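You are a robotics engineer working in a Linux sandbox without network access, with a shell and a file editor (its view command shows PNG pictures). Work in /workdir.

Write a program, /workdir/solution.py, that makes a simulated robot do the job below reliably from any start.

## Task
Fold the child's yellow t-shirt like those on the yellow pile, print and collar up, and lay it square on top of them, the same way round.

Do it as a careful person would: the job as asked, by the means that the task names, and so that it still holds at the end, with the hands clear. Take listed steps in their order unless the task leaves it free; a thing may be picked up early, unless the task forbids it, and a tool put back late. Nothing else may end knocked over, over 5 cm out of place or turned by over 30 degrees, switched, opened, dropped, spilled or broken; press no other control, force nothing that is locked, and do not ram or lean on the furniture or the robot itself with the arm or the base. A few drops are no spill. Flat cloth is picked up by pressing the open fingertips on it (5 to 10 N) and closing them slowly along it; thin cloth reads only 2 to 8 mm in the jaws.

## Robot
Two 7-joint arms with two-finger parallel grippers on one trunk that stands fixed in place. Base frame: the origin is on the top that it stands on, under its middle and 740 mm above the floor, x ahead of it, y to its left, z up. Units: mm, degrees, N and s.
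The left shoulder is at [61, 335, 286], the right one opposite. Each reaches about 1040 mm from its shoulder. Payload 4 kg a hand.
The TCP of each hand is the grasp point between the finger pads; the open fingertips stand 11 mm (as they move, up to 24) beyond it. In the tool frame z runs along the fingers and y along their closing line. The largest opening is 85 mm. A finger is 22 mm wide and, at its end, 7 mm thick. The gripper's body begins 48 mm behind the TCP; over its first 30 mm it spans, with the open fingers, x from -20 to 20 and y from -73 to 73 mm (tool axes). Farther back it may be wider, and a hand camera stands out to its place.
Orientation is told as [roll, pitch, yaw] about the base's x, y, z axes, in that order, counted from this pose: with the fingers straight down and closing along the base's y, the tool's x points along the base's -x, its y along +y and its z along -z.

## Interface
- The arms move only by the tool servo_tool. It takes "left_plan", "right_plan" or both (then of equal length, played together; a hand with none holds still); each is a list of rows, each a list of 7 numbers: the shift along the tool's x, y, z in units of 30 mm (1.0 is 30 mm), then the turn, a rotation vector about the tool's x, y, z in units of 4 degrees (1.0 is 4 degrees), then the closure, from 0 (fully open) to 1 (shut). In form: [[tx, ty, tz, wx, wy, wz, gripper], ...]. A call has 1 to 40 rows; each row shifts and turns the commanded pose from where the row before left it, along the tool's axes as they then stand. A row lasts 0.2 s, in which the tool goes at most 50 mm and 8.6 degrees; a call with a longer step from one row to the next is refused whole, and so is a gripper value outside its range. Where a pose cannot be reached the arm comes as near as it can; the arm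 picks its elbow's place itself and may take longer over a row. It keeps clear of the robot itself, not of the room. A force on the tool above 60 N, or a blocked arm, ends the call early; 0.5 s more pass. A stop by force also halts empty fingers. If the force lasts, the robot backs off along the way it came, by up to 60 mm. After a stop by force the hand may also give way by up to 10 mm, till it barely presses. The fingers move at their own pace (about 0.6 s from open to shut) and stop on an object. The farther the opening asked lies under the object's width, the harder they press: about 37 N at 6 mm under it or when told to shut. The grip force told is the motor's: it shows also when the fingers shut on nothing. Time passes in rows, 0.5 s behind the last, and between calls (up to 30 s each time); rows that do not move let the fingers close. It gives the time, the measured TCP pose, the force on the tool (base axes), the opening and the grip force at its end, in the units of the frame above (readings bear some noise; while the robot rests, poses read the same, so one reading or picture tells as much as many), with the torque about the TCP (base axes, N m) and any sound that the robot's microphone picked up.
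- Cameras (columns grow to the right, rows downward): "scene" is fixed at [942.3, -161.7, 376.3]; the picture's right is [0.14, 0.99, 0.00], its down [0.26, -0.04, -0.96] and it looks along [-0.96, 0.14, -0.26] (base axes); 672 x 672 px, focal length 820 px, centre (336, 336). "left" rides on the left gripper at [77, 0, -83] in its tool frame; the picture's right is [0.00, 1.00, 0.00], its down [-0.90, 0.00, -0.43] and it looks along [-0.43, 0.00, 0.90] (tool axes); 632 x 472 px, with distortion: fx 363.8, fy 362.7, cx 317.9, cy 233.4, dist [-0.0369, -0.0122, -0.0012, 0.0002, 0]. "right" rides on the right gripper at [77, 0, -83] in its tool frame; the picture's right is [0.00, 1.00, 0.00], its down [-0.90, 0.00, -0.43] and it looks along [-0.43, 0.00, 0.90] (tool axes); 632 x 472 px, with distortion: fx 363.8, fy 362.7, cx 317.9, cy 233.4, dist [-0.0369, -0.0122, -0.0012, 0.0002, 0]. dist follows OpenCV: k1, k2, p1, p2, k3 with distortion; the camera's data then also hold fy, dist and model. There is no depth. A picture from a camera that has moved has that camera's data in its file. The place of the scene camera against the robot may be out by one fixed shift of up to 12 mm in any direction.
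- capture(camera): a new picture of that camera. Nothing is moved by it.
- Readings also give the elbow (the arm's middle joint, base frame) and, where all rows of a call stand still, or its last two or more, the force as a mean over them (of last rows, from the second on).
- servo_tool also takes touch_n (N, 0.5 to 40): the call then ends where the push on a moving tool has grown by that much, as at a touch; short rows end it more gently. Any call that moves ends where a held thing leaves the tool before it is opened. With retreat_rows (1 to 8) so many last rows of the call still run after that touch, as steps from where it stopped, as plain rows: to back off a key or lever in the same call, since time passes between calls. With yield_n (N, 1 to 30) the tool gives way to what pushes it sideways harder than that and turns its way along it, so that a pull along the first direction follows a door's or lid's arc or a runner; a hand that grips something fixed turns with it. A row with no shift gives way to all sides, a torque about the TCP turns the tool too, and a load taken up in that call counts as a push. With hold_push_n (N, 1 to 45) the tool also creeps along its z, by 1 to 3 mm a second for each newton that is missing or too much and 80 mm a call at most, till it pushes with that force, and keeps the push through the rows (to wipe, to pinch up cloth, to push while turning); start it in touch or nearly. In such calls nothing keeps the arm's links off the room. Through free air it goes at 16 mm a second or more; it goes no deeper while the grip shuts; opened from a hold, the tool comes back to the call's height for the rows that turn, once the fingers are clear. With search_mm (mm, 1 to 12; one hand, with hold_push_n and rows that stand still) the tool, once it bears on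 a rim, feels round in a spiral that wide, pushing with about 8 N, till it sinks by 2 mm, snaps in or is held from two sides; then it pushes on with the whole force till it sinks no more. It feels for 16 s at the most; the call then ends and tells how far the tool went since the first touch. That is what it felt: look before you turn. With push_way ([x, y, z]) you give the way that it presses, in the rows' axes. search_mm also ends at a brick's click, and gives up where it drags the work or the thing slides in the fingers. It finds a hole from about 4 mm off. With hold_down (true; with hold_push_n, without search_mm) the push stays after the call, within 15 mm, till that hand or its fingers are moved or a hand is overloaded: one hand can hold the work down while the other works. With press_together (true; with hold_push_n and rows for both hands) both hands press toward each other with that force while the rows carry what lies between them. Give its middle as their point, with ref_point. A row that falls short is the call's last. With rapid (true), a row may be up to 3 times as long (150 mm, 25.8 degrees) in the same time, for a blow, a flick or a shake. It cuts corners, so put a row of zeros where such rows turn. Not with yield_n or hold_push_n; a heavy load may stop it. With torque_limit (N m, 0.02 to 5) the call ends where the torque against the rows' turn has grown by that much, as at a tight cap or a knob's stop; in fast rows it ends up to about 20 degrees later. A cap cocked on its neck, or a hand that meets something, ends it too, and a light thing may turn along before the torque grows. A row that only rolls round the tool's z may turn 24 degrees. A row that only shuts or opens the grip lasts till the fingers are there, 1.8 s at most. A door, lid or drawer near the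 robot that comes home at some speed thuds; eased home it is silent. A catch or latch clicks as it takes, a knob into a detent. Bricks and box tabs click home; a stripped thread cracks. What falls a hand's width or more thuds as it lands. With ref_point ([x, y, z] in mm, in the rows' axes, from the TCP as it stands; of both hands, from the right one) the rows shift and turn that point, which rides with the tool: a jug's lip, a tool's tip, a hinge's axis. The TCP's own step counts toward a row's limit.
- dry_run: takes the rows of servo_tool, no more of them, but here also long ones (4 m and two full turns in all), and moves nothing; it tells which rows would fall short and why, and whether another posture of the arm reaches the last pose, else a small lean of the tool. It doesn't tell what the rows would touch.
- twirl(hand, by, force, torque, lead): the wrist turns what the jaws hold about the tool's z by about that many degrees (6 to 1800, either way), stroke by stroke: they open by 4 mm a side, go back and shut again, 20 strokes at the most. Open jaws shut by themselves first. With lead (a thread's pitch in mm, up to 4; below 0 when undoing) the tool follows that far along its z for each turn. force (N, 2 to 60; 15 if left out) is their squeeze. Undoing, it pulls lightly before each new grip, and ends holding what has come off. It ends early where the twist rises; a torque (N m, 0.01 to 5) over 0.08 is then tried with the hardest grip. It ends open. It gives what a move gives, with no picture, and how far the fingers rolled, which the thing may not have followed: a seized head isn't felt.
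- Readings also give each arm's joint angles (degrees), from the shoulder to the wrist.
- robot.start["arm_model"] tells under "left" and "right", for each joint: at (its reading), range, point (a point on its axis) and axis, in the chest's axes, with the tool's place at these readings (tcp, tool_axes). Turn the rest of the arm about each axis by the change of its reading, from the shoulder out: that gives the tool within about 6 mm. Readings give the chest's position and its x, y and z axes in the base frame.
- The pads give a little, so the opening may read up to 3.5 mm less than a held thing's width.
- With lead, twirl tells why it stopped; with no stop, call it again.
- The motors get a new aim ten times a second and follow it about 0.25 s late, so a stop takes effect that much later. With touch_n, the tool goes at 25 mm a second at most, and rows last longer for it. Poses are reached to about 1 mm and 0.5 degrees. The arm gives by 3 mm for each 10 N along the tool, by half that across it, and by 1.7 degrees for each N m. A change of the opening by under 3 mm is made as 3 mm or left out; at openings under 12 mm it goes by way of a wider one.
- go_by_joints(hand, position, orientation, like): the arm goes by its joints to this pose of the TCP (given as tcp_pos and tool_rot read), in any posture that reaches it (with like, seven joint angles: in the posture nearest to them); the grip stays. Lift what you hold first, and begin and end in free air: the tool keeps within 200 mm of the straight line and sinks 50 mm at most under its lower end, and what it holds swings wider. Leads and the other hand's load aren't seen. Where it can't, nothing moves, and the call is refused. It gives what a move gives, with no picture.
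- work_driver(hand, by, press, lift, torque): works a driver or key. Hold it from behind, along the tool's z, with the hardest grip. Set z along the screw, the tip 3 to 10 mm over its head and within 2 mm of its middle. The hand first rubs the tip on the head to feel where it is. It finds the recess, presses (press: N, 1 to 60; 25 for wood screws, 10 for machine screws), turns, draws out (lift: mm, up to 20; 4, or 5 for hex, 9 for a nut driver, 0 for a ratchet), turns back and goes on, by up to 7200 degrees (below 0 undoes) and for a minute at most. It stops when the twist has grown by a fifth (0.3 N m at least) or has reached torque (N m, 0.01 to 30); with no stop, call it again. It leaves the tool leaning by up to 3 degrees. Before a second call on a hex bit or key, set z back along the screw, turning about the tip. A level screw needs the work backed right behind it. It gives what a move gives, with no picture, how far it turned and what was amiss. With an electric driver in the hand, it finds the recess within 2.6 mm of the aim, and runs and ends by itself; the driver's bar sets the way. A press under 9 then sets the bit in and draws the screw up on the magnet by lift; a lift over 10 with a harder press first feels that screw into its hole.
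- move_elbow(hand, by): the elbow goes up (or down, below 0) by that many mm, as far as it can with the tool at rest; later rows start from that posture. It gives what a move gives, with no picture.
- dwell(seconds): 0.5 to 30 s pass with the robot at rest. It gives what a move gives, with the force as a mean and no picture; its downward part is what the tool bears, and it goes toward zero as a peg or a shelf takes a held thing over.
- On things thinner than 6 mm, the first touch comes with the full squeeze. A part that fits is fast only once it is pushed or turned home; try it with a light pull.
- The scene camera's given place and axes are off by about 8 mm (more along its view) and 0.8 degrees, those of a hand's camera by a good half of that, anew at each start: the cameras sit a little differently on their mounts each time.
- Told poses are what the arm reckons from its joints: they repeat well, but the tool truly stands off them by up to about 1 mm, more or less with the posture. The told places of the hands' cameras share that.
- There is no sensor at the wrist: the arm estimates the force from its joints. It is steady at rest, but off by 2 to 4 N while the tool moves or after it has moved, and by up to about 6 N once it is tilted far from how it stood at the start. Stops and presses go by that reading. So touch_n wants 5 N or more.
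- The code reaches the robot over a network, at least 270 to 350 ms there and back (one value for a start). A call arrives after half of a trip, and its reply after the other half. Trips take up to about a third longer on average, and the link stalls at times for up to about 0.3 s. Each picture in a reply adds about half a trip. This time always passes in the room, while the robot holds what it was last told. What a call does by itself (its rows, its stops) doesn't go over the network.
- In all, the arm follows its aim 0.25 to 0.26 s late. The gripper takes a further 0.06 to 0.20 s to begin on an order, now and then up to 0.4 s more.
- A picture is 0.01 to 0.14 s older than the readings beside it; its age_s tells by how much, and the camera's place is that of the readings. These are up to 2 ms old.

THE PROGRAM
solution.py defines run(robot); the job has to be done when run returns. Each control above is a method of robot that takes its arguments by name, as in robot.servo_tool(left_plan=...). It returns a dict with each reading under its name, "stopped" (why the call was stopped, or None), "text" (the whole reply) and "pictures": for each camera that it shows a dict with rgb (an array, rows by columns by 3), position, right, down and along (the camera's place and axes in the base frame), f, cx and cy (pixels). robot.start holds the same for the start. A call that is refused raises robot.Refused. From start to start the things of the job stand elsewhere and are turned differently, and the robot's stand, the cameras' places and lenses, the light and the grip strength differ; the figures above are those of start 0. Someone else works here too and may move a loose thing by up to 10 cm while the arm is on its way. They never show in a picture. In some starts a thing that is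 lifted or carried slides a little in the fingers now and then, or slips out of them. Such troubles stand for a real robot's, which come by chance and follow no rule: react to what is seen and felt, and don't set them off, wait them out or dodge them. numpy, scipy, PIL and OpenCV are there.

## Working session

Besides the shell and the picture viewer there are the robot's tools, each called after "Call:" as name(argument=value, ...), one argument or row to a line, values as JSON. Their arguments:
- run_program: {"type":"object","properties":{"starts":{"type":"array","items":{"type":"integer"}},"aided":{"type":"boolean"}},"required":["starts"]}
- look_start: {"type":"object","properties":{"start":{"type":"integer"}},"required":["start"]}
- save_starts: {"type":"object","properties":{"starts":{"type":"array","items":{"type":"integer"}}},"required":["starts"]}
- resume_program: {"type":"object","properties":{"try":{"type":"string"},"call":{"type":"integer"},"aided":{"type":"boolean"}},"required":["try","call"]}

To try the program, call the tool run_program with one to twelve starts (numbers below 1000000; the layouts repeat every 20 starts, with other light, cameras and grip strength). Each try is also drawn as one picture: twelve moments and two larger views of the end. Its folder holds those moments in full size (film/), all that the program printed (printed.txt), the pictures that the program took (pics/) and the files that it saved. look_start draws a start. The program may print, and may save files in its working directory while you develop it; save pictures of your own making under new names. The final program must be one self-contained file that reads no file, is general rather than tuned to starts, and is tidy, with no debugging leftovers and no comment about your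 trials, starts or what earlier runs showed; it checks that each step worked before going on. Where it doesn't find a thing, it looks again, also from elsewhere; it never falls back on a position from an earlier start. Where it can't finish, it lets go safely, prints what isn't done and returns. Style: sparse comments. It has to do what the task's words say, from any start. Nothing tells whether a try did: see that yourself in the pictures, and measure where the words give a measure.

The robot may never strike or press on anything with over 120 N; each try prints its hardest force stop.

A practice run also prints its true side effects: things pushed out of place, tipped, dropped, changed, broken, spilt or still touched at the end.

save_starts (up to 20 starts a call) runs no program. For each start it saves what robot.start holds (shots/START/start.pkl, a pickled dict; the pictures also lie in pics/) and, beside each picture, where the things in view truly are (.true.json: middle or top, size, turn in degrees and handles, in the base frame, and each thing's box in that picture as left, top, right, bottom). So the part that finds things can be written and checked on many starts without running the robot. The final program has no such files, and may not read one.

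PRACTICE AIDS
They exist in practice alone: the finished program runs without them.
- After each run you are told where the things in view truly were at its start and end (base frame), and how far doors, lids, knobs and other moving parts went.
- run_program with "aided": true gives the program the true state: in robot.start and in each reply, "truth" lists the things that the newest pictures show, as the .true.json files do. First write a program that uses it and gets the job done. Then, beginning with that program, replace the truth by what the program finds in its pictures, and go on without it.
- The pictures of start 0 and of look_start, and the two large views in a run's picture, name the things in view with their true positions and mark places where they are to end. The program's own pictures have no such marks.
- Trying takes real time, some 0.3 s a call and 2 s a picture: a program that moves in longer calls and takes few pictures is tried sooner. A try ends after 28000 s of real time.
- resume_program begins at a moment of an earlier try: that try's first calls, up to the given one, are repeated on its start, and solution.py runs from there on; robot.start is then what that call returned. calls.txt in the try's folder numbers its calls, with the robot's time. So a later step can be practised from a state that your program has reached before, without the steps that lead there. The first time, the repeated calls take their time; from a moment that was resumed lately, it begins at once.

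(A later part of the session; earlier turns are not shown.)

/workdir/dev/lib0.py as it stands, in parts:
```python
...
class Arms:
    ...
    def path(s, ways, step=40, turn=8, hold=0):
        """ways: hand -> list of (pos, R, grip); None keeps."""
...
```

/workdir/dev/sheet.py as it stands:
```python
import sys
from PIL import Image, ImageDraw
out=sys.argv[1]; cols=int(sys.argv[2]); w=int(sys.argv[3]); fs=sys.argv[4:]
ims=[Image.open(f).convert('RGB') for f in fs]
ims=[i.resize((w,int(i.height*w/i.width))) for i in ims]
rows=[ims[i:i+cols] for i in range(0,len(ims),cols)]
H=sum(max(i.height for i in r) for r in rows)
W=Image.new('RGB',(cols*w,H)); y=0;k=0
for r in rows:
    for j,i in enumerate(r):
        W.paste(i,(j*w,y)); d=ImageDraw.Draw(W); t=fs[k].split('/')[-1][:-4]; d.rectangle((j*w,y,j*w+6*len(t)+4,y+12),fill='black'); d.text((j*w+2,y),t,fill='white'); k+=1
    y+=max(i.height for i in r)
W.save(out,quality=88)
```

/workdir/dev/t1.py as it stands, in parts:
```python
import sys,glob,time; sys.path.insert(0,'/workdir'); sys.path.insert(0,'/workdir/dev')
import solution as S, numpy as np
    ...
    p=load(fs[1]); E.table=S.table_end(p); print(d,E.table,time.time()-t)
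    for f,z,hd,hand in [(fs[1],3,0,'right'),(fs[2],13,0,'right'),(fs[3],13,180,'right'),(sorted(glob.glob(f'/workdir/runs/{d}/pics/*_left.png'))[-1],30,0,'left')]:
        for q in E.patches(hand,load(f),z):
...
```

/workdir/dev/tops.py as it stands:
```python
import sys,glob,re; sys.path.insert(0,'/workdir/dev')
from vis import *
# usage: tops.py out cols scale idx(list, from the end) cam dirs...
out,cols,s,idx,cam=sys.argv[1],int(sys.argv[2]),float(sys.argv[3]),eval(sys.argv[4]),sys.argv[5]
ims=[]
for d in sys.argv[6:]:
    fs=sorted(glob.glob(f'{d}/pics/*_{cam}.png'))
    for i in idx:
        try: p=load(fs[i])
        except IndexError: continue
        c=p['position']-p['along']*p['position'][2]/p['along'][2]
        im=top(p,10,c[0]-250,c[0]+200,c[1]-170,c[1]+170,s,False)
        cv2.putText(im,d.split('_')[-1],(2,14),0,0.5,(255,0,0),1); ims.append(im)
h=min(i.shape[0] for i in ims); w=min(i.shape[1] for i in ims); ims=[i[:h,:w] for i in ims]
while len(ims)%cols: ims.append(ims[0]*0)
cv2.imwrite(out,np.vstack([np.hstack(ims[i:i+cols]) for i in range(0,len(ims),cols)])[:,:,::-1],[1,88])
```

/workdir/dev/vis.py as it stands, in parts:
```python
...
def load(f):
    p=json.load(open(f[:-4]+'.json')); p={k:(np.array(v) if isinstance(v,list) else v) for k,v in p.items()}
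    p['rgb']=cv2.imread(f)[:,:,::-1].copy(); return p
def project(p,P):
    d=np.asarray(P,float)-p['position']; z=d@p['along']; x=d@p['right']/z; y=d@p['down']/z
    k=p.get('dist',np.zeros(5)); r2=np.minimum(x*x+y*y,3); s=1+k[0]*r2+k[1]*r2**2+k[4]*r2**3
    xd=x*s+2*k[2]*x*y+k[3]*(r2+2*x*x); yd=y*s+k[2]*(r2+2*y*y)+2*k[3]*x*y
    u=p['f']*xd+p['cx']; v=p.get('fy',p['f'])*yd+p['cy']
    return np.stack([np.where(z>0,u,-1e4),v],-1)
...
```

Call:
run_program(
  starts=[0,1,2,3,4,6,7,8,11,12,15,18],
  aided=true,
)

```text
start 0: the program ran to its end; ended at 191 s after 80 calls; force stops 0; side effects: none; picture: runs/010_start0/film.png
truly, at the start (base frame, mm): yellow t-shirt middle [255.0, -40.0, 2.0], its own corners (two of the hem, then the upper outer ends) [[460.0, 111.0, 2.0], [460.0, -191.0, 3.0], [154.0, -270.0, 3.0], [154.0, 190.0, 3.0]], the middle of its top edge [75.0, -40.0, 2.0], 100% lying open; folded yellow t-shirt middle [367.0, 256.0, 30.0], turned 89.0 degrees; folded yellow t-shirt middle [372.0, 250.0, 10.0], turned 86.0 degrees
truly, at the end (base frame, mm): yellow t-shirt middle [380.0, 252.0, 52.0], its own corners (two of the hem, then the upper outer ends) [[302.0, 182.0, 45.0], [313.0, 308.0, 44.0], [334.0, 220.0, 53.0], [328.0, 277.0, 56.0]], the middle of its top edge [275.0, 249.0, 42.0], 31% lying open; folded yellow t-shirt middle [367.0, 256.0, 30.0], turned 89.0 degrees; folded yellow t-shirt middle [372.0, 250.0, 10.0], turned 86.0 degrees; indigo packet middle [265.0, -560.0, 11.0], turned 98.0 degrees; brown mailer right inner wall middle [338.0, -673.0, 2.0], turned to 0.0 degrees (shut 90.0, open 0.0); brown mailer right wall top middle [338.0, -708.0, 2.0], turned to 0.0 degrees (shut 90.0, open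 0.0)
truly, parts that move: brown mailer right inner wall turns from 90 (shut) to 0 (open) degrees: 0 at the start, 0 to 0 on the way, 0 at the end; brown mailer right wall top turns from 90 (shut) to 0 (open) degrees: 0 at the start, 0 to 0 on the way, 0 at the end

start 1: the program ran to its end; ended at 209 s after 82 calls; force stops 0; side effects: none; picture: runs/010_start1/film.png
truly, at the start (base frame, mm): yellow t-shirt middle [315.0, -4.0, 2.0], its own corners (two of the hem, then the upper outer ends) [[518.0, 150.0, 2.0], [523.0, -151.0, 3.0], [218.0, -236.0, 3.0], [210.0, 224.0, 3.0]], the middle of its top edge [135.0, -7.0, 2.0], 100% lying open; folded yellow t-shirt middle [305.0, 425.0, 30.0], turned 76.0 degrees; folded yellow t-shirt middle [310.0, 418.0, 10.0], turned 73.0 degrees
truly, at the end (base frame, mm): yellow t-shirt middle [301.0, 424.0, 50.0], its own corners (two of the hem, then the upper outer ends) [[233.0, 347.0, 4.0], [262.0, 503.0, 48.0], [243.0, 426.0, 52.0], [197.0, 412.0, 37.0]], the middle of its top edge [208.0, 479.0, 31.0], 36% lying open; folded yellow t-shirt middle [306.0, 425.0, 30.0], turned 76.0 degrees; folded yellow t-shirt middle [310.0, 418.0, 10.0], turned 73.0 degrees; indigo packet middle [315.0, -460.0, 11.0], turned 98.0 degrees; brown mailer right inner wall middle [388.0, -573.0, 2.0], turned to 0.0 degrees (shut 90.0, open 0.0); brown mailer right wall top middle [388.0, -608.0, 2.0], turned to 0.0 degrees (shut 90.0, open 0.0); brown mailer right outer wall middle [388.0, -644.0, 2.0], turned to -0.0 degrees (shut 90.0, open 0.0); brown mailer right front ear middle [476.0, -655.0, 2.0], turned to -0.0 degrees (shut 90.0, open 0.0); brown mailer right back ear middle [300.0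, -655.0, 2.0], turned to 0.0 degrees (shut 90.0, open 0.0)
truly, parts that move: brown mailer right inner wall turns from 90 (shut) to 0 (open) degrees: 0 at the start, 0 to 0 on the way, 0 at the end; brown mailer right wall top turns from 90 (shut) to 0 (open) degrees: 0 at the start, 0 to 0 on the way, 0 at the end; brown mailer right outer wall turns from 90 (shut) to 0 (open) degrees: -0 at the start, -0 to -0 on the way, -0 at the end; brown mailer right front ear turns from 90 (shut) to 0 (open) degrees: -0 at the start, -0 to -0 on the way, -0 at the end; brown mailer right back ear turns from 90 (shut) to 0 (open) degrees: 0 at the start, 0 to 0 on the way, 0 at the end

start 2: the program ran to its end; ended at 192 s after 80 calls; force stops 0; side effects: none; picture: runs/010_start2/film.png
truly, at the start (base frame, mm): yellow t-shirt middle [255.0, 10.0, 2.0], its own corners (two of the hem, then the upper outer ends) [[460.0, 161.0, 2.0], [460.0, -141.0, 3.0], [154.0, -220.0, 3.0], [154.0, 240.0, 3.0]], the middle of its top edge [75.0, 10.0, 2.0], 100% lying open; folded yellow t-shirt middle [357.0, 339.0, 30.0], turned 88.0 degrees; folded yellow t-shirt middle [363.0, 333.0, 10.0], turned 85.0 degrees
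truly, at the end (base frame, mm): yellow t-shirt middle [369.0, 339.0, 53.0], its own corners (two of the hem, then the upper outer ends) [[294.0, 289.0, 46.0], [330.0, 432.0, 52.0], [322.0, 311.0, 60.0], [312.0, 359.0, 52.0]], the middle of its top edge [254.0, 348.0, 39.0], 33% lying open; folded yellow t-shirt middle [357.0, 339.0, 30.0], turned 88.0 degrees; folded yellow t-shirt middle [363.0, 333.0, 10.0], turned 85.0 degrees; indigo packet middle [265.0, -510.0, 11.0], turned 98.0 degrees; brown mailer right inner wall middle [338.0, -623.0, 2.0], turned to 0.0 degrees (shut 90.0, open 0.0); brown mailer right wall top middle [338.0, -658.0, 2.0], turned to 0.0 degrees (shut 90.0, open 0.0); brown mailer right front ear middle [426.0, -705.0, 2.0], turned to -0.0 degrees (shut 90.0, open 0.0); brown mailer right outer wall middle [338.0, -694.0, 2.0], turned to -0.0 degrees (shut 90.0, open 0.0)
truly, parts that move: brown mailer right inner wall turns from 90 (shut) to 0 (open) degrees: 0 at the start, 0 to 0 on the way, 0 at the end; brown mailer right wall top turns from 90 (shut) to 0 (open) degrees: 0 at the start, 0 to 0 on the way, 0 at the end; brown mailer right front ear turns from 90 (shut) to 0 (open) degrees: -0 at the start, -0 to -0 on the way, -0 at the end; brown mailer right outer wall turns from 90 (shut) to 0 (open) degrees: -0 at the start, -0 to -0 on the way, -0 at the end

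start 3: the program ran to its end; ended at 189 s after 77 calls; force stops 0; side effects: none; picture: runs/010_start3/film.png
truly, at the start (base frame, mm): yellow t-shirt middle [255.0, 10.0, 2.0], its own corners (two of the hem, then the upper outer ends) [[460.0, 161.0, 2.0], [460.0, -141.0, 3.0], [154.0, -220.0, 3.0], [154.0, 240.0, 3.0]], the middle of its top edge [75.0, 10.0, 2.0], 100% lying open; folded yellow t-shirt middle [282.0, 363.0, 30.0], turned 103.0 degrees; folded yellow t-shirt middle [289.0, 359.0, 10.0], turned 100.0 degrees
truly, at the end (base frame, mm): yellow t-shirt middle [295.0, 364.0, 53.0], its own corners (two of the hem, then the upper outer ends) [[255.0, 250.0, 28.0], [221.0, 404.0, 45.0], [251.0, 331.0, 55.0], [235.0, 365.0, 49.0]], the middle of its top edge [189.0, 352.0, 42.0], 33% lying open; folded yellow t-shirt middle [282.0, 363.0, 30.0], turned 103.0 degrees; folded yellow t-shirt middle [289.0, 359.0, 10.0], turned 100.0 degrees
truly, parts that move: brown mailer right inner wall turns from 90 (shut) to 0 (open) degrees: 0 at the start, 0 to 0 on the way, 0 at the end; brown mailer right front ear turns from 90 (shut) to 0 (open) degrees: -0 at the start, -0 to -0 on the way, -0 at the end
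Not done: a pose was out of reach

start 4: the program ran to its end; ended at 180 s after 75 calls; force stops 0; side effects: none; picture: runs/010_start4/film.png
truly, at the start (base frame, mm): yellow t-shirt middle [255.0, 10.0, 2.0], its own corners (two of the hem, then the upper outer ends) [[460.0, 161.0, 2.0], [460.0, -141.0, 3.0], [154.0, -220.0, 3.0], [154.0, 240.0, 3.0]], the middle of its top edge [75.0, 10.0, 2.0], 100% lying open; folded yellow t-shirt middle [361.0, 334.0, 30.0], turned 98.0 degrees; folded yellow t-shirt middle [368.0, 329.0, 10.0], turned 96.0 degrees
truly, at the end (base frame, mm): yellow t-shirt middle [383.0, 333.0, 53.0], its own corners (two of the hem, then the upper outer ends) [[313.0, 282.0, 46.0], [307.0, 364.0, 47.0], [348.0, 285.0, 56.0], [349.0, 383.0, 53.0]], the middle of its top edge [271.0, 320.0, 42.0], 30% lying open; folded yellow t-shirt middle [361.0, 334.0, 30.0], turned 98.0 degrees; folded yellow t-shirt middle [368.0, 329.0, 10.0], turned 96.0 degrees
Not done: a pose was out of reach

start 6: the program ran to its end; ended at 200 s after 82 calls; force stops 0; side effects: none; picture: runs/010_start6/film.png
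truly, at the start (base frame, mm): yellow t-shirt middle [319.0, -50.0, 2.0], its own corners (two of the hem, then the upper outer ends) [[534.0, 87.0, 2.0], [513.0, -214.0, 3.0], [203.0, -272.0, 3.0], [234.0, 187.0, 3.0]], the middle of its top edge [140.0, -37.0, 2.0], 100% lying open; folded yellow t-shirt middle [394.0, 356.0, 30.0], turned 68.0 degrees; folded yellow t-shirt middle [398.0, 349.0, 10.0], turned 66.0 degrees
truly, at the end (base frame, mm): yellow t-shirt middle [418.0, 354.0, 51.0], its own corners (two of the hem, then the upper outer ends) [[320.0, 334.0, 46.0], [357.0, 415.0, 50.0], [368.0, 346.0, 52.0], [401.0, 411.0, 57.0]], the middle of its top edge [325.0, 406.0, 42.0], 31% lying open; folded yellow t-shirt middle [394.0, 356.0, 30.0], turned 68.0 degrees; folded yellow t-shirt middle [398.0, 349.0, 10.0], turned 66.0 degrees; indigo packet middle [315.0, -510.0, 11.0], turned 98.0 degrees; brown mailer right inner wall middle [388.0, -623.0, 2.0], turned to 0.0 degrees (shut 90.0, open 0.0); brown mailer right wall top middle [388.0, -658.0, 2.0], turned to 0.0 degrees (shut 90.0, open 0.0); brown mailer right outer wall middle [388.0, -694.0, 2.0], turned to -0.0 degrees (shut 90.0, open 0.0); brown mailer right front ear middle [476.0, -705.0, 2.0], turned to -0.0 degrees (shut 90.0, open 0.0); brown mailer right back ear middle [300.0, -705.0, 2.0], turned to 0.0 degrees (shut 90.0, open 0.0)
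truly, parts that move: brown mailer right inner wall turns from 90 (shut) to 0 (open) degrees: 0 at the start, 0 to 0 on the way, 0 at the end; brown mailer right wall top turns from 90 (shut) to 0 (open) degrees: 0 at the start, 0 to 0 on the way, 0 at the end; brown mailer right outer wall turns from 90 (shut) to 0 (open) degrees: -0 at the start, -0 to -0 on the way, -0 at the end; brown mailer right front ear turns from 90 (shut) to 0 (open) degrees: -0 at the start, -0 to -0 on the way, -0 at the end; brown mailer right back ear turns from 90 (shut) to 0 (open) degrees: 0 at the start, 0 to 0 on the way, 0 at the end

start 7: the program ran to its end; ended at 197 s after 77 calls; force stops 0; side effects: none; picture: runs/010_start7/film.png
truly, at the start (base frame, mm): yellow t-shirt middle [340.0, 2.0, 2.0], its own corners (two of the hem, then the upper outer ends) [[546.0, 151.0, 2.0], [544.0, -150.0, 3.0], [237.0, -227.0, 3.0], [241.0, 233.0, 3.0]], the middle of its top edge [160.0, 4.0, 2.0], 100% lying open; folded yellow t-shirt middle [416.0, 368.0, 30.0], turned 99.0 degrees; folded yellow t-shirt middle [423.0, 364.0, 10.0], turned 97.0 degrees
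truly, at the end (base frame, mm): yellow t-shirt middle [431.0, 378.0, 52.0], its own corners (two of the hem, then the upper outer ends) [[365.0, 310.0, 47.0], [377.0, 404.0, 45.0], [390.0, 349.0, 56.0], [365.0, 398.0, 43.0]], the middle of its top edge [321.0, 372.0, 42.0], 32% lying open; folded yellow t-shirt middle [416.0, 368.0, 30.0], turned 99.0 degrees; folded yellow t-shirt middle [423.0, 364.0, 10.0], turned 97.0 degrees
truly, parts that move: brown mailer right inner wall turns from 90 (shut) to 0 (open) degrees: 0 at the start, 0 to 0 on the way, 0 at the end; brown mailer right front ear turns from 90 (shut) to 0 (open) degrees: -0 at the start, -0 to -0 on the way, -0 at the end; brown mailer right lid wing turns from 90 (shut) to 0 (open) degrees: 0 at the start, 0 to 0 on the way, 0 at the end
Not done: a pose was out of reach

start 8: the program ran to its end; ended at 202 s after 82 calls; force stops 0; side effects: none; picture: runs/010_start8/film.png
truly, at the start (base frame, mm): yellow t-shirt middle [305.0, 10.0, 2.0], its own corners (two of the hem, then the upper outer ends) [[510.0, 161.0, 2.0], [510.0, -141.0, 3.0], [204.0, -220.0, 3.0], [204.0, 240.0, 3.0]], the middle of its top edge [125.0, 10.0, 2.0], 100% lying open; folded yellow t-shirt middle [419.0, 268.0, 30.0], turned 90.0 degrees; folded yellow t-shirt middle [425.0, 262.0, 10.0], turned 87.0 degrees
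truly, at the end (base frame, mm): yellow t-shirt middle [435.0, 268.0, 51.0], its own corners (two of the hem, then the upper outer ends) [[352.0, 215.0, 45.0], [367.0, 313.0, 48.0], [400.0, 231.0, 56.0], [385.0, 309.0, 50.0]], the middle of its top edge [326.0, 266.0, 42.0], 31% lying open; folded yellow t-shirt middle [419.0, 268.0, 30.0], turned 90.0 degrees; folded yellow t-shirt middle [425.0, 262.0, 10.0], turned 87.0 degrees; indigo packet middle [315.0, -510.0, 11.0], turned 98.0 degrees; brown mailer right inner wall middle [388.0, -623.0, 2.0], turned to 0.0 degrees (shut 90.0, open 0.0); brown mailer right wall top middle [388.0, -658.0, 2.0], turned to 0.0 degrees (shut 90.0, open 0.0); brown mailer right outer wall middle [388.0, -694.0, 2.0], turned to -0.0 degrees (shut 90.0, open 0.0); brown mailer right front ear middle [476.0, -705.0, 2.0], turned to -0.0 degrees (shut 90.0, open 0.0); brown mailer right back ear middle [300.0, -705.0, 2.0], turned to 0.0 degrees (shut 90.0, open 0.0)
truly, parts that move: brown mailer right inner wall turns from 90 (shut) to 0 (open) degrees: 0 at the start, 0 to 0 on the way, 0 at the end; brown mailer right wall top turns from 90 (shut) to 0 (open) degrees: 0 at the start, 0 to 0 on the way, 0 at the end; brown mailer right outer wall turns from 90 (shut) to 0 (open) degrees: -0 at the start, -0 to -0 on the way, -0 at the end; brown mailer right front ear turns from 90 (shut) to 0 (open) degrees: -0 at the start, -0 to -0 on the way, -0 at the end; brown mailer right back ear turns from 90 (shut) to 0 (open) degrees: 0 at the start, 0 to 0 on the way, 0 at the end

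start 11: the program ran to its end; ended at 218 s after 80 calls; force stops 0; side effects: none; picture: runs/010_start11/film.png
truly, at the start (base frame, mm): yellow t-shirt middle [255.0, 110.0, 2.0], its own corners (two of the hem, then the upper outer ends) [[460.0, 261.0, 2.0], [460.0, -41.0, 3.0], [154.0, -120.0, 3.0], [154.0, 340.0, 3.0]], the middle of its top edge [75.0, 110.0, 2.0], 100% lying open; folded yellow t-shirt middle [351.0, 400.0, 30.0], turned 93.0 degrees; folded yellow t-shirt middle [357.0, 394.0, 10.0], turned 90.0 degrees
truly, at the end (base frame, mm): yellow t-shirt middle [364.0, 400.0, 53.0], its own corners (two of the hem, then the upper outer ends) [[304.0, 341.0, 45.0], [310.0, 439.0, 52.0], [312.0, 367.0, 54.0], [312.0, 425.0, 55.0]], the middle of its top edge [247.0, 399.0, 40.0], 33% lying open; folded yellow t-shirt middle [351.0, 400.0, 30.0], turned 93.0 degrees; folded yellow t-shirt middle [357.0, 394.0, 10.0], turned 90.0 degrees; indigo packet middle [265.0, -410.0, 11.0], turned 98.0 degrees; brown mailer right inner wall middle [338.0, -523.0, 2.0], turned to 0.0 degrees (shut 90.0, open 0.0); brown mailer right wall top middle [338.0, -558.0, 2.0], turned to 0.0 degrees (shut 90.0, open 0.0); brown mailer right front ear middle [426.0, -605.0, 2.0], turned to -0.0 degrees (shut 90.0, open 0.0); brown mailer right outer wall middle [338.0, -594.0, 2.0], turned to -0.0 degrees (shut 90.0, open 0.0); brown mailer right back ear middle [250.0, -605.0, 2.0], turned to 0.0 degrees (shut 90.0, open 0.0); brown mailer front wall middle [427.0, -720.0, 2.0], turned to 0.0 degrees (shut 90.0, open 0.0); brown mailer middle [338.0, -720.0, 2.0], turned 90.0 degrees
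truly, parts that move: brown mailer right inner wall turns from 90 (shut) to 0 (open) degrees: 0 at the start, 0 to 0 on the way, 0 at the end; brown mailer right front ear turns from 90 (shut) to 0 (open) degrees: -0 at the start, -0 to -0 on the way, -0 at the end; brown mailer right outer wall turns from 90 (shut) to 0 (open) degrees: -0 at the start, -0 to -0 on the way, -0 at the end; brown mailer front wall turns from 90 (shut) to 0 (open) degrees: 0 at the start, 0 to 0 on the way, 0 at the end; brown mailer right wall top turns from 90 (shut) to 0 (open) degrees: 0 at the start, 0 to 0 on the way, 0 at the end; brown mailer right back ear turns from 90 (shut) to 0 (open) degrees: 0 at the start, 0 to 0 on the way, 0 at the end

start 12: the program ran to its end; ended at 206 s after 82 calls; force stops 0; side effects: none; picture: runs/010_start12/film.png
truly, at the start (base frame, mm): yellow t-shirt middle [269.0, -92.0, 2.0], its own corners (two of the hem, then the upper outer ends) [[479.0, 52.0, 2.0], [469.0, -249.0, 3.0], [160.0, -318.0, 3.0], [176.0, 142.0, 3.0]], the middle of its top edge [89.0, -86.0, 2.0], 100% lying open; folded yellow t-shirt middle [358.0, 305.0, 30.0], turned 85.0 degrees; folded yellow t-shirt middle [364.0, 299.0, 10.0], turned 83.0 degrees; indigo packet middle [315.0, -560.0, 11.0], turned 98.0 degrees
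truly, at the end (base frame, mm): yellow t-shirt middle [402.0, 301.0, 51.0], its own corners (two of the hem, then the upper outer ends) [[348.0, 280.0, 45.0], [364.0, 359.0, 45.0], [349.0, 250.0, 54.0], [383.0, 342.0, 51.0]], the middle of its top edge [275.0, 312.0, 42.0], 30% lying open; folded yellow t-shirt middle [358.0, 305.0, 30.0], turned 85.0 degrees; indigo packet middle [315.0, -560.0, 11.0], turned 98.0 degrees; brown mailer right inner wall middle [388.0, -673.0, 2.0], turned to 0.0 degrees (shut 90.0, open 0.0); brown mailer right wall top middle [388.0, -708.0, 2.0], turned to 0.0 degrees (shut 90.0, open 0.0)
truly, parts that move: brown mailer right inner wall turns from 90 (shut) to 0 (open) degrees: 0 at the start, 0 to 0 on the way, 0 at the end; brown mailer right wall top turns from 90 (shut) to 0 (open) degrees: 0 at the start, 0 to 0 on the way, 0 at the end

start 15: the program ran to its end; ended at 196 s after 80 calls; force stops 0; side effects: none; picture: runs/010_start15/film.png
truly, at the start (base frame, mm): yellow t-shirt middle [255.0, 10.0, 2.0], its own corners (two of the hem, then the upper outer ends) [[460.0, 161.0, 2.0], [460.0, -141.0, 3.0], [154.0, -220.0, 3.0], [154.0, 240.0, 3.0]], the middle of its top edge [75.0, 10.0, 2.0], 100% lying open; folded yellow t-shirt middle [363.0, 282.0, 30.0], turned 100.0 degrees; folded yellow t-shirt middle [370.0, 277.0, 10.0], turned 98.0 degrees
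truly, at the end (base frame, mm): yellow t-shirt middle [395.0, 284.0, 54.0], its own corners (two of the hem, then the upper outer ends) [[352.0, 224.0, 46.0], [342.0, 319.0, 48.0], [341.0, 254.0, 54.0], [352.0, 308.0, 57.0]], the middle of its top edge [278.0, 253.0, 42.0], 33% lying open; folded yellow t-shirt middle [363.0, 282.0, 30.0], turned 100.0 degrees; folded yellow t-shirt middle [370.0, 277.0, 10.0], turned 98.0 degrees; indigo packet middle [265.0, -510.0, 11.0], turned 98.0 degrees; brown mailer right inner wall middle [338.0, -623.0, 2.0], turned to 0.0 degrees (shut 90.0, open 0.0); brown mailer right wall top middle [338.0, -658.0, 2.0], turned to 0.0 degrees (shut 90.0, open 0.0); brown mailer right front ear middle [426.0, -705.0, 2.0], turned to -0.0 degrees (shut 90.0, open 0.0); brown mailer right outer wall middle [338.0, -694.0, 2.0], turned to -0.0 degrees (shut 90.0, open 0.0)
truly, parts that move: brown mailer right inner wall turns from 90 (shut) to 0 (open) degrees: 0 at the start, 0 to 0 on the way, 0 at the end; brown mailer right wall top turns from 90 (shut) to 0 (open) degrees: 0 at the start, 0 to 0 on the way, 0 at the end; brown mailer right front ear turns from 90 (shut) to 0 (open) degrees: -0 at the start, -0 to -0 on the way, -0 at the end; brown mailer right outer wall turns from 90 (shut) to 0 (open) degrees: -0 at the start, -0 to -0 on the way, -0 at the end

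start 18: the program ran to its end; ended at 51 s after 18 calls; force stops 0; side effects: none; picture: runs/010_start18/film.png
truly, at the start (base frame, mm): yellow t-shirt middle [305.0, -90.0, 2.0], its own corners (two of the hem, then the upper outer ends) [[510.0, 61.0, 2.0], [510.0, -241.0, 3.0], [204.0, -320.0, 3.0], [204.0, 140.0, 3.0]], the middle of its top edge [125.0, -90.0, 2.0], 100% lying open; folded yellow t-shirt middle [417.0, 229.0, 30.0], turned 97.0 degrees; folded yellow t-shirt middle [423.0, 225.0, 10.0], turned 94.0 degrees; brown mailer right inner wall middle [388.0, -723.0, 2.0], turned to 0.0 degrees (shut 90.0, open 0.0); brown mailer right wall top middle [388.0, -758.0, 2.0], turned to 0.0 degrees (shut 90.0, open 0.0); brown mailer right front ear middle [476.0, -805.0, 2.0], turned to -0.0 degrees (shut 90.0, open 0.0)
truly, at the end (base frame, mm): yellow t-shirt middle [305.0, -90.0, 2.0], its own corners (two of the hem, then the upper outer ends) [[510.0, 61.0, 2.0], [510.0, -241.0, 3.0], [204.0, -320.0, 3.0], [204.0, 140.0, 3.0]], the middle of its top edge [125.0, -90.0, 2.0], 100% lying open
truly, parts that move: brown mailer right inner wall turns from 90 (shut) to 0 (open) degrees: 0 at the start, 0 to 0 on the way, 0 at the end; brown mailer right wall top turns from 90 (shut) to 0 (open) degrees: 0 at the start, 0 to 0 on the way, 0 at the end; brown mailer right front ear turns from 90 (shut) to 0 (open) degrees: -0 at the start, -0 to -0 on the way, -0 at the end
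Not done: a pose was out of reach
```

```bash
cd /workdir && cat > dev/ends.py <<'E'
import sys,glob,re,json; sys.path.insert(0,'/workdir/dev')
from vis import *
# final top view of the pile, with the pile's true box
out,cols,s=sys.argv[1],int(sys.argv[2]),float(sys.argv[3])
PILE={0:(367,256,-1),1:(305,425,-14),2:(357,339,-2),3:(282,363,13),4:(361,334,8),5:(283,353,10),6:(394,356,-22),7:(416,368,9),8:(419,268,0),9:(359,349,12),10:(304,421,-16),11:(351,400,3),12:(358,305,-5),13:(395,359,-17),14:(410,355,14),15:(363,282,10),16:(379,393,-4),17:(364,332,-4),18:(417,229,7),19:(342,262,9)}
ims=[]
for d in sys.argv[4:]:
    k=int(d.split('start')[-1].split('_')[0].strip('/'))
    x,y,yaw=PILE[k%20]
    p=load(sorted(glob.glob(f'{d}/pics/*_left.png'))[-1])
    a,b=np.meshgrid(np.arange(-150,150,1/s),np.arange(-140,140,1/s),indexing='ij')
    c,n=np.cos(np.radians(yaw)),np.sin(np.radians(yaw))
    uv=project(p,np.stack([x+a*c-b*n,y+a*n+b*c,a*0+52],-1)).astype(np.float32)
    im=cv2.remap(p['rgb'],uv[...,0],uv[...,1],cv2.INTER_CUBIC)
    im=np.clip(im*(215/np.percentile(im[...,0],90)),0,255).astype(np.uint8)
    cv2.rectangle(im,(int(50*s),int(50.5*s)),(int(230*s),int(249.5*s)),(0,0,255),1)
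    cv2.putText(im,str(k),(2,16),0,0.6,(255,0,0),2); ims.append(im)
while len(ims)%cols: ims.append(ims[0]*0)
cv2.imwrite(out,np.vstack([np.hstack(ims[i:i+cols]) for i in range(0,len(ims),cols)])[:,:,::-1],[1,90])
E
python dev/ends.py v/a.jpg 4 1.3 runs/010_start{0,1,2,6,8,11,12,15}; for k in 3 4 7 18; do echo == $k; grep -A30 SHORT runs/010_start$k/log.txt | grep -E "out of reach|^SHORT t" | cut -c1-300;  tail -n 40 runs/010_start$k/log.txt | grep -E "^\[" | tail -1; done; grep -hE "^(FIX|SHIRT|PILE|PACKET|TOP|DISP|MOVED|REFUSED)" runs/010_start0/log.txt | cut -c1-150; grep -h FIX runs/010_*/log.txt
```

```text
== 3
SHORT t: 188.4
right hand out of reach, approached as far as the arm can: row 5 (row 5: joint 4 at its end (1 is at the shoulder); short by 22.0 mm and 0.0 degrees)
[laid] t=185.6 wall=783
== 4
SHORT t: 180.1
right hand out of reach, approached as far as the arm can: row 5 (row 5: joint 4 at its end (1 is at the shoulder); short by 22.0 mm and 0.0 degrees)
[laid] t=177.2 wall=826
== 7
SHORT t: 196.5
right hand out of reach, approached as far as the arm can: row 5 (row 5: joint 4 at its end (1 is at the shoulder); short by 22.0 mm and 0.0 degrees)
[laid] t=194.0 wall=794
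== 18
SHORT t: 51.1
left hand out of reach, approached as far as the arm can: row 14 (row 14: joint 4 at its end (1 is at the shoulder); short by 7.0 mm and 0.0 degrees)
FIX [ 1.620e+00  4.220e+00 -1.124e+01 -1.000e-02  1.900e-01 -5.800e-01] 0.48
PILE [369.3 255.7   0. ] -1.5 188 169
SHIRT [461.5 -37.9   0. ] 0.3 399 300
DISP right 49 49 [ 0 -4]
SHIRT [462.8  -6.8   0. ] 1.1 398 236
DISP right 55 55 [8 4]
SHIRT [465.1 -36.6   0. ] 1.0 397 178
DISP right 58 58 [-4 -8]
PACKET [463.2 -30.8   0. ] 2.4 200 179
PACKET [311.6   3.3   0. ] 178.4 175 178
PILE [369.9 255.4   0. ] -2.1 188 168
TOP 36.894182781897044
DISP right 46 46 [ 0 -8]
DISP right 68 68 [-8  4]
FIX [ 1.620e+00  4.220e+00 -1.124e+01 -1.000e-02  1.900e-01 -5.800e-01] 0.48
FIX [ 2.95  0.    8.7  -0.1  -0.2  -0.27] 0.48
FIX [ 3.01 -3.85 -2.01 -0.49  0.11  0.64] 0.48
FIX [ 2.98 -1.91  1.91 -0.27  0.26 -0.37] 0.63
FIX [ 4.73 -3.52  2.88  0.17 -0.27 -0.27] 0.41
FIX [ 2.26  1.41 -1.76  0.19 -0.02 -0.4 ] 0.48
FIX [ 4.54  1.93 -1.72  0.18  0.34 -0.06] 0.48
FIX [ 0.47  7.03  1.69  0.05  0.35 -0.86] 0.47
FIX [-3.35 -3.15 -4.67  0.24 -0.08 -0.33] 0.64
FIX [ 3.08  1.1   1.46 -0.48  0.22 -0.32] 0.39
FIX [-4.35 -1.47 -0.71  0.08 -0.44 -0.14] 0.69
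FIX [-1.31 -3.4  -3.43 -0.44  0.27  0.02] 0.53
```

View /workdir/v/a.jpg

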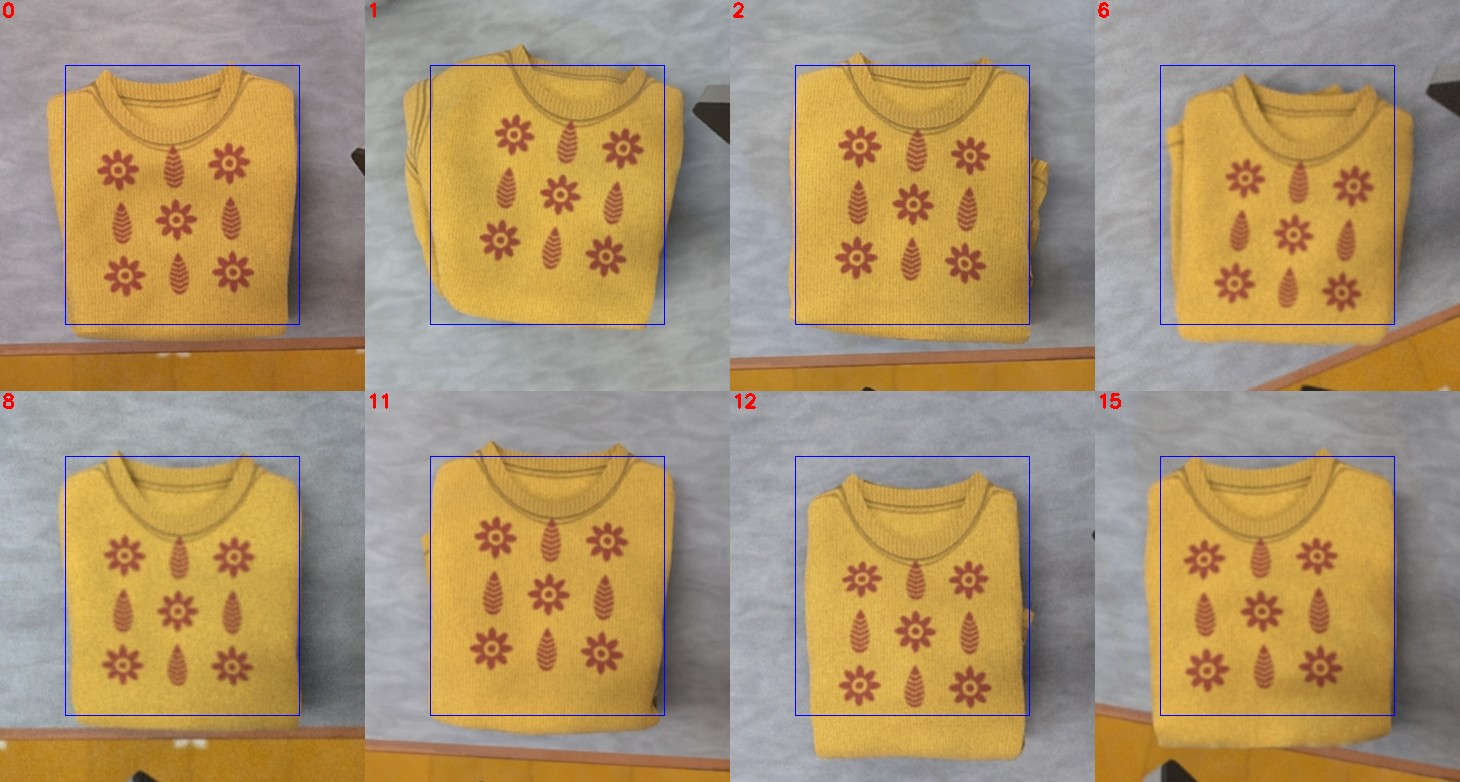

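```bash
cd /workdir && python dev/sheet.py v/b.jpg 6 290 $(for k in 0 1 2 8 12 15; do ls runs/010_start$k/pics/*_right.png | tail -1; done)  $(for k in 0 1 2 8 12 15; do ls runs/010_start$k/pics/*_scene.png | sed -n 2p; done) $(for k in 0 1 2 8 12 15; do ls runs/010_start$k/pics/*_scene.png | sed -n 3p; done);  python dev/tops.py v/a.jpg 9 0.55 "[-7,-4,-3]" right runs/010_start{0,1,2,3,4,6,7,8,11,12,15}; for k in 0 1 2 3 4 6 7 8 11 12 15; do echo $k $(grep -A2 -E "^\[(shut|hang|laid)" runs/010_start$k/log.txt | grep -oE " w [0-9.]+" | tr -d 'w\n'); done
```

```text
0 2.9 1.5 2.1 2.5 2.9 3.2 6.8 6.8 6.8 6.8 6.5 6.5
1 2.4 1.5 2.0 2.4 2.9 2.9 6.4 2.0 5.9 2.0 5.9 2.0
2 2.3 1.7 2.3 4.0 3.3 2.6 6.3 8.9 6.3 7.9 6.3 8.2
3 3.0 1.5 1.9 1.9 2.3 2.3 8.0 5.7 7.2 3.0 7.2 3.0
4 4.9 2.0 2.3 2.3 2.3 2.3 7.2 7.5 7.2 7.5 7.2 7.2
6 2.8 1.5 2.4 2.4 2.4 6.0 7.1 6.9 6.9 6.4 7.1 6.4
7 3.6 2.0 2.0 2.4 7.6 4.0 7.2 8.0 6.4 6.8 6.8 6.8
8 2.4 2.1 2.1 2.4 2.8 2.8 7.3 6.3 7.3 5.9 7.3 5.9
11 2.8 2.0 2.4 2.0 2.8 2.4 6.4 6.4 6.0 6.4 6.0 6.4
12 2.4 1.6 2.0 2.0 2.4 2.4 6.4 8.0 6.0 7.6 5.2 7.6
15 3.6 1.7 1.9 2.9 2.9 2.9 6.7 7.7 6.5 7.2 6.5 7.2
```

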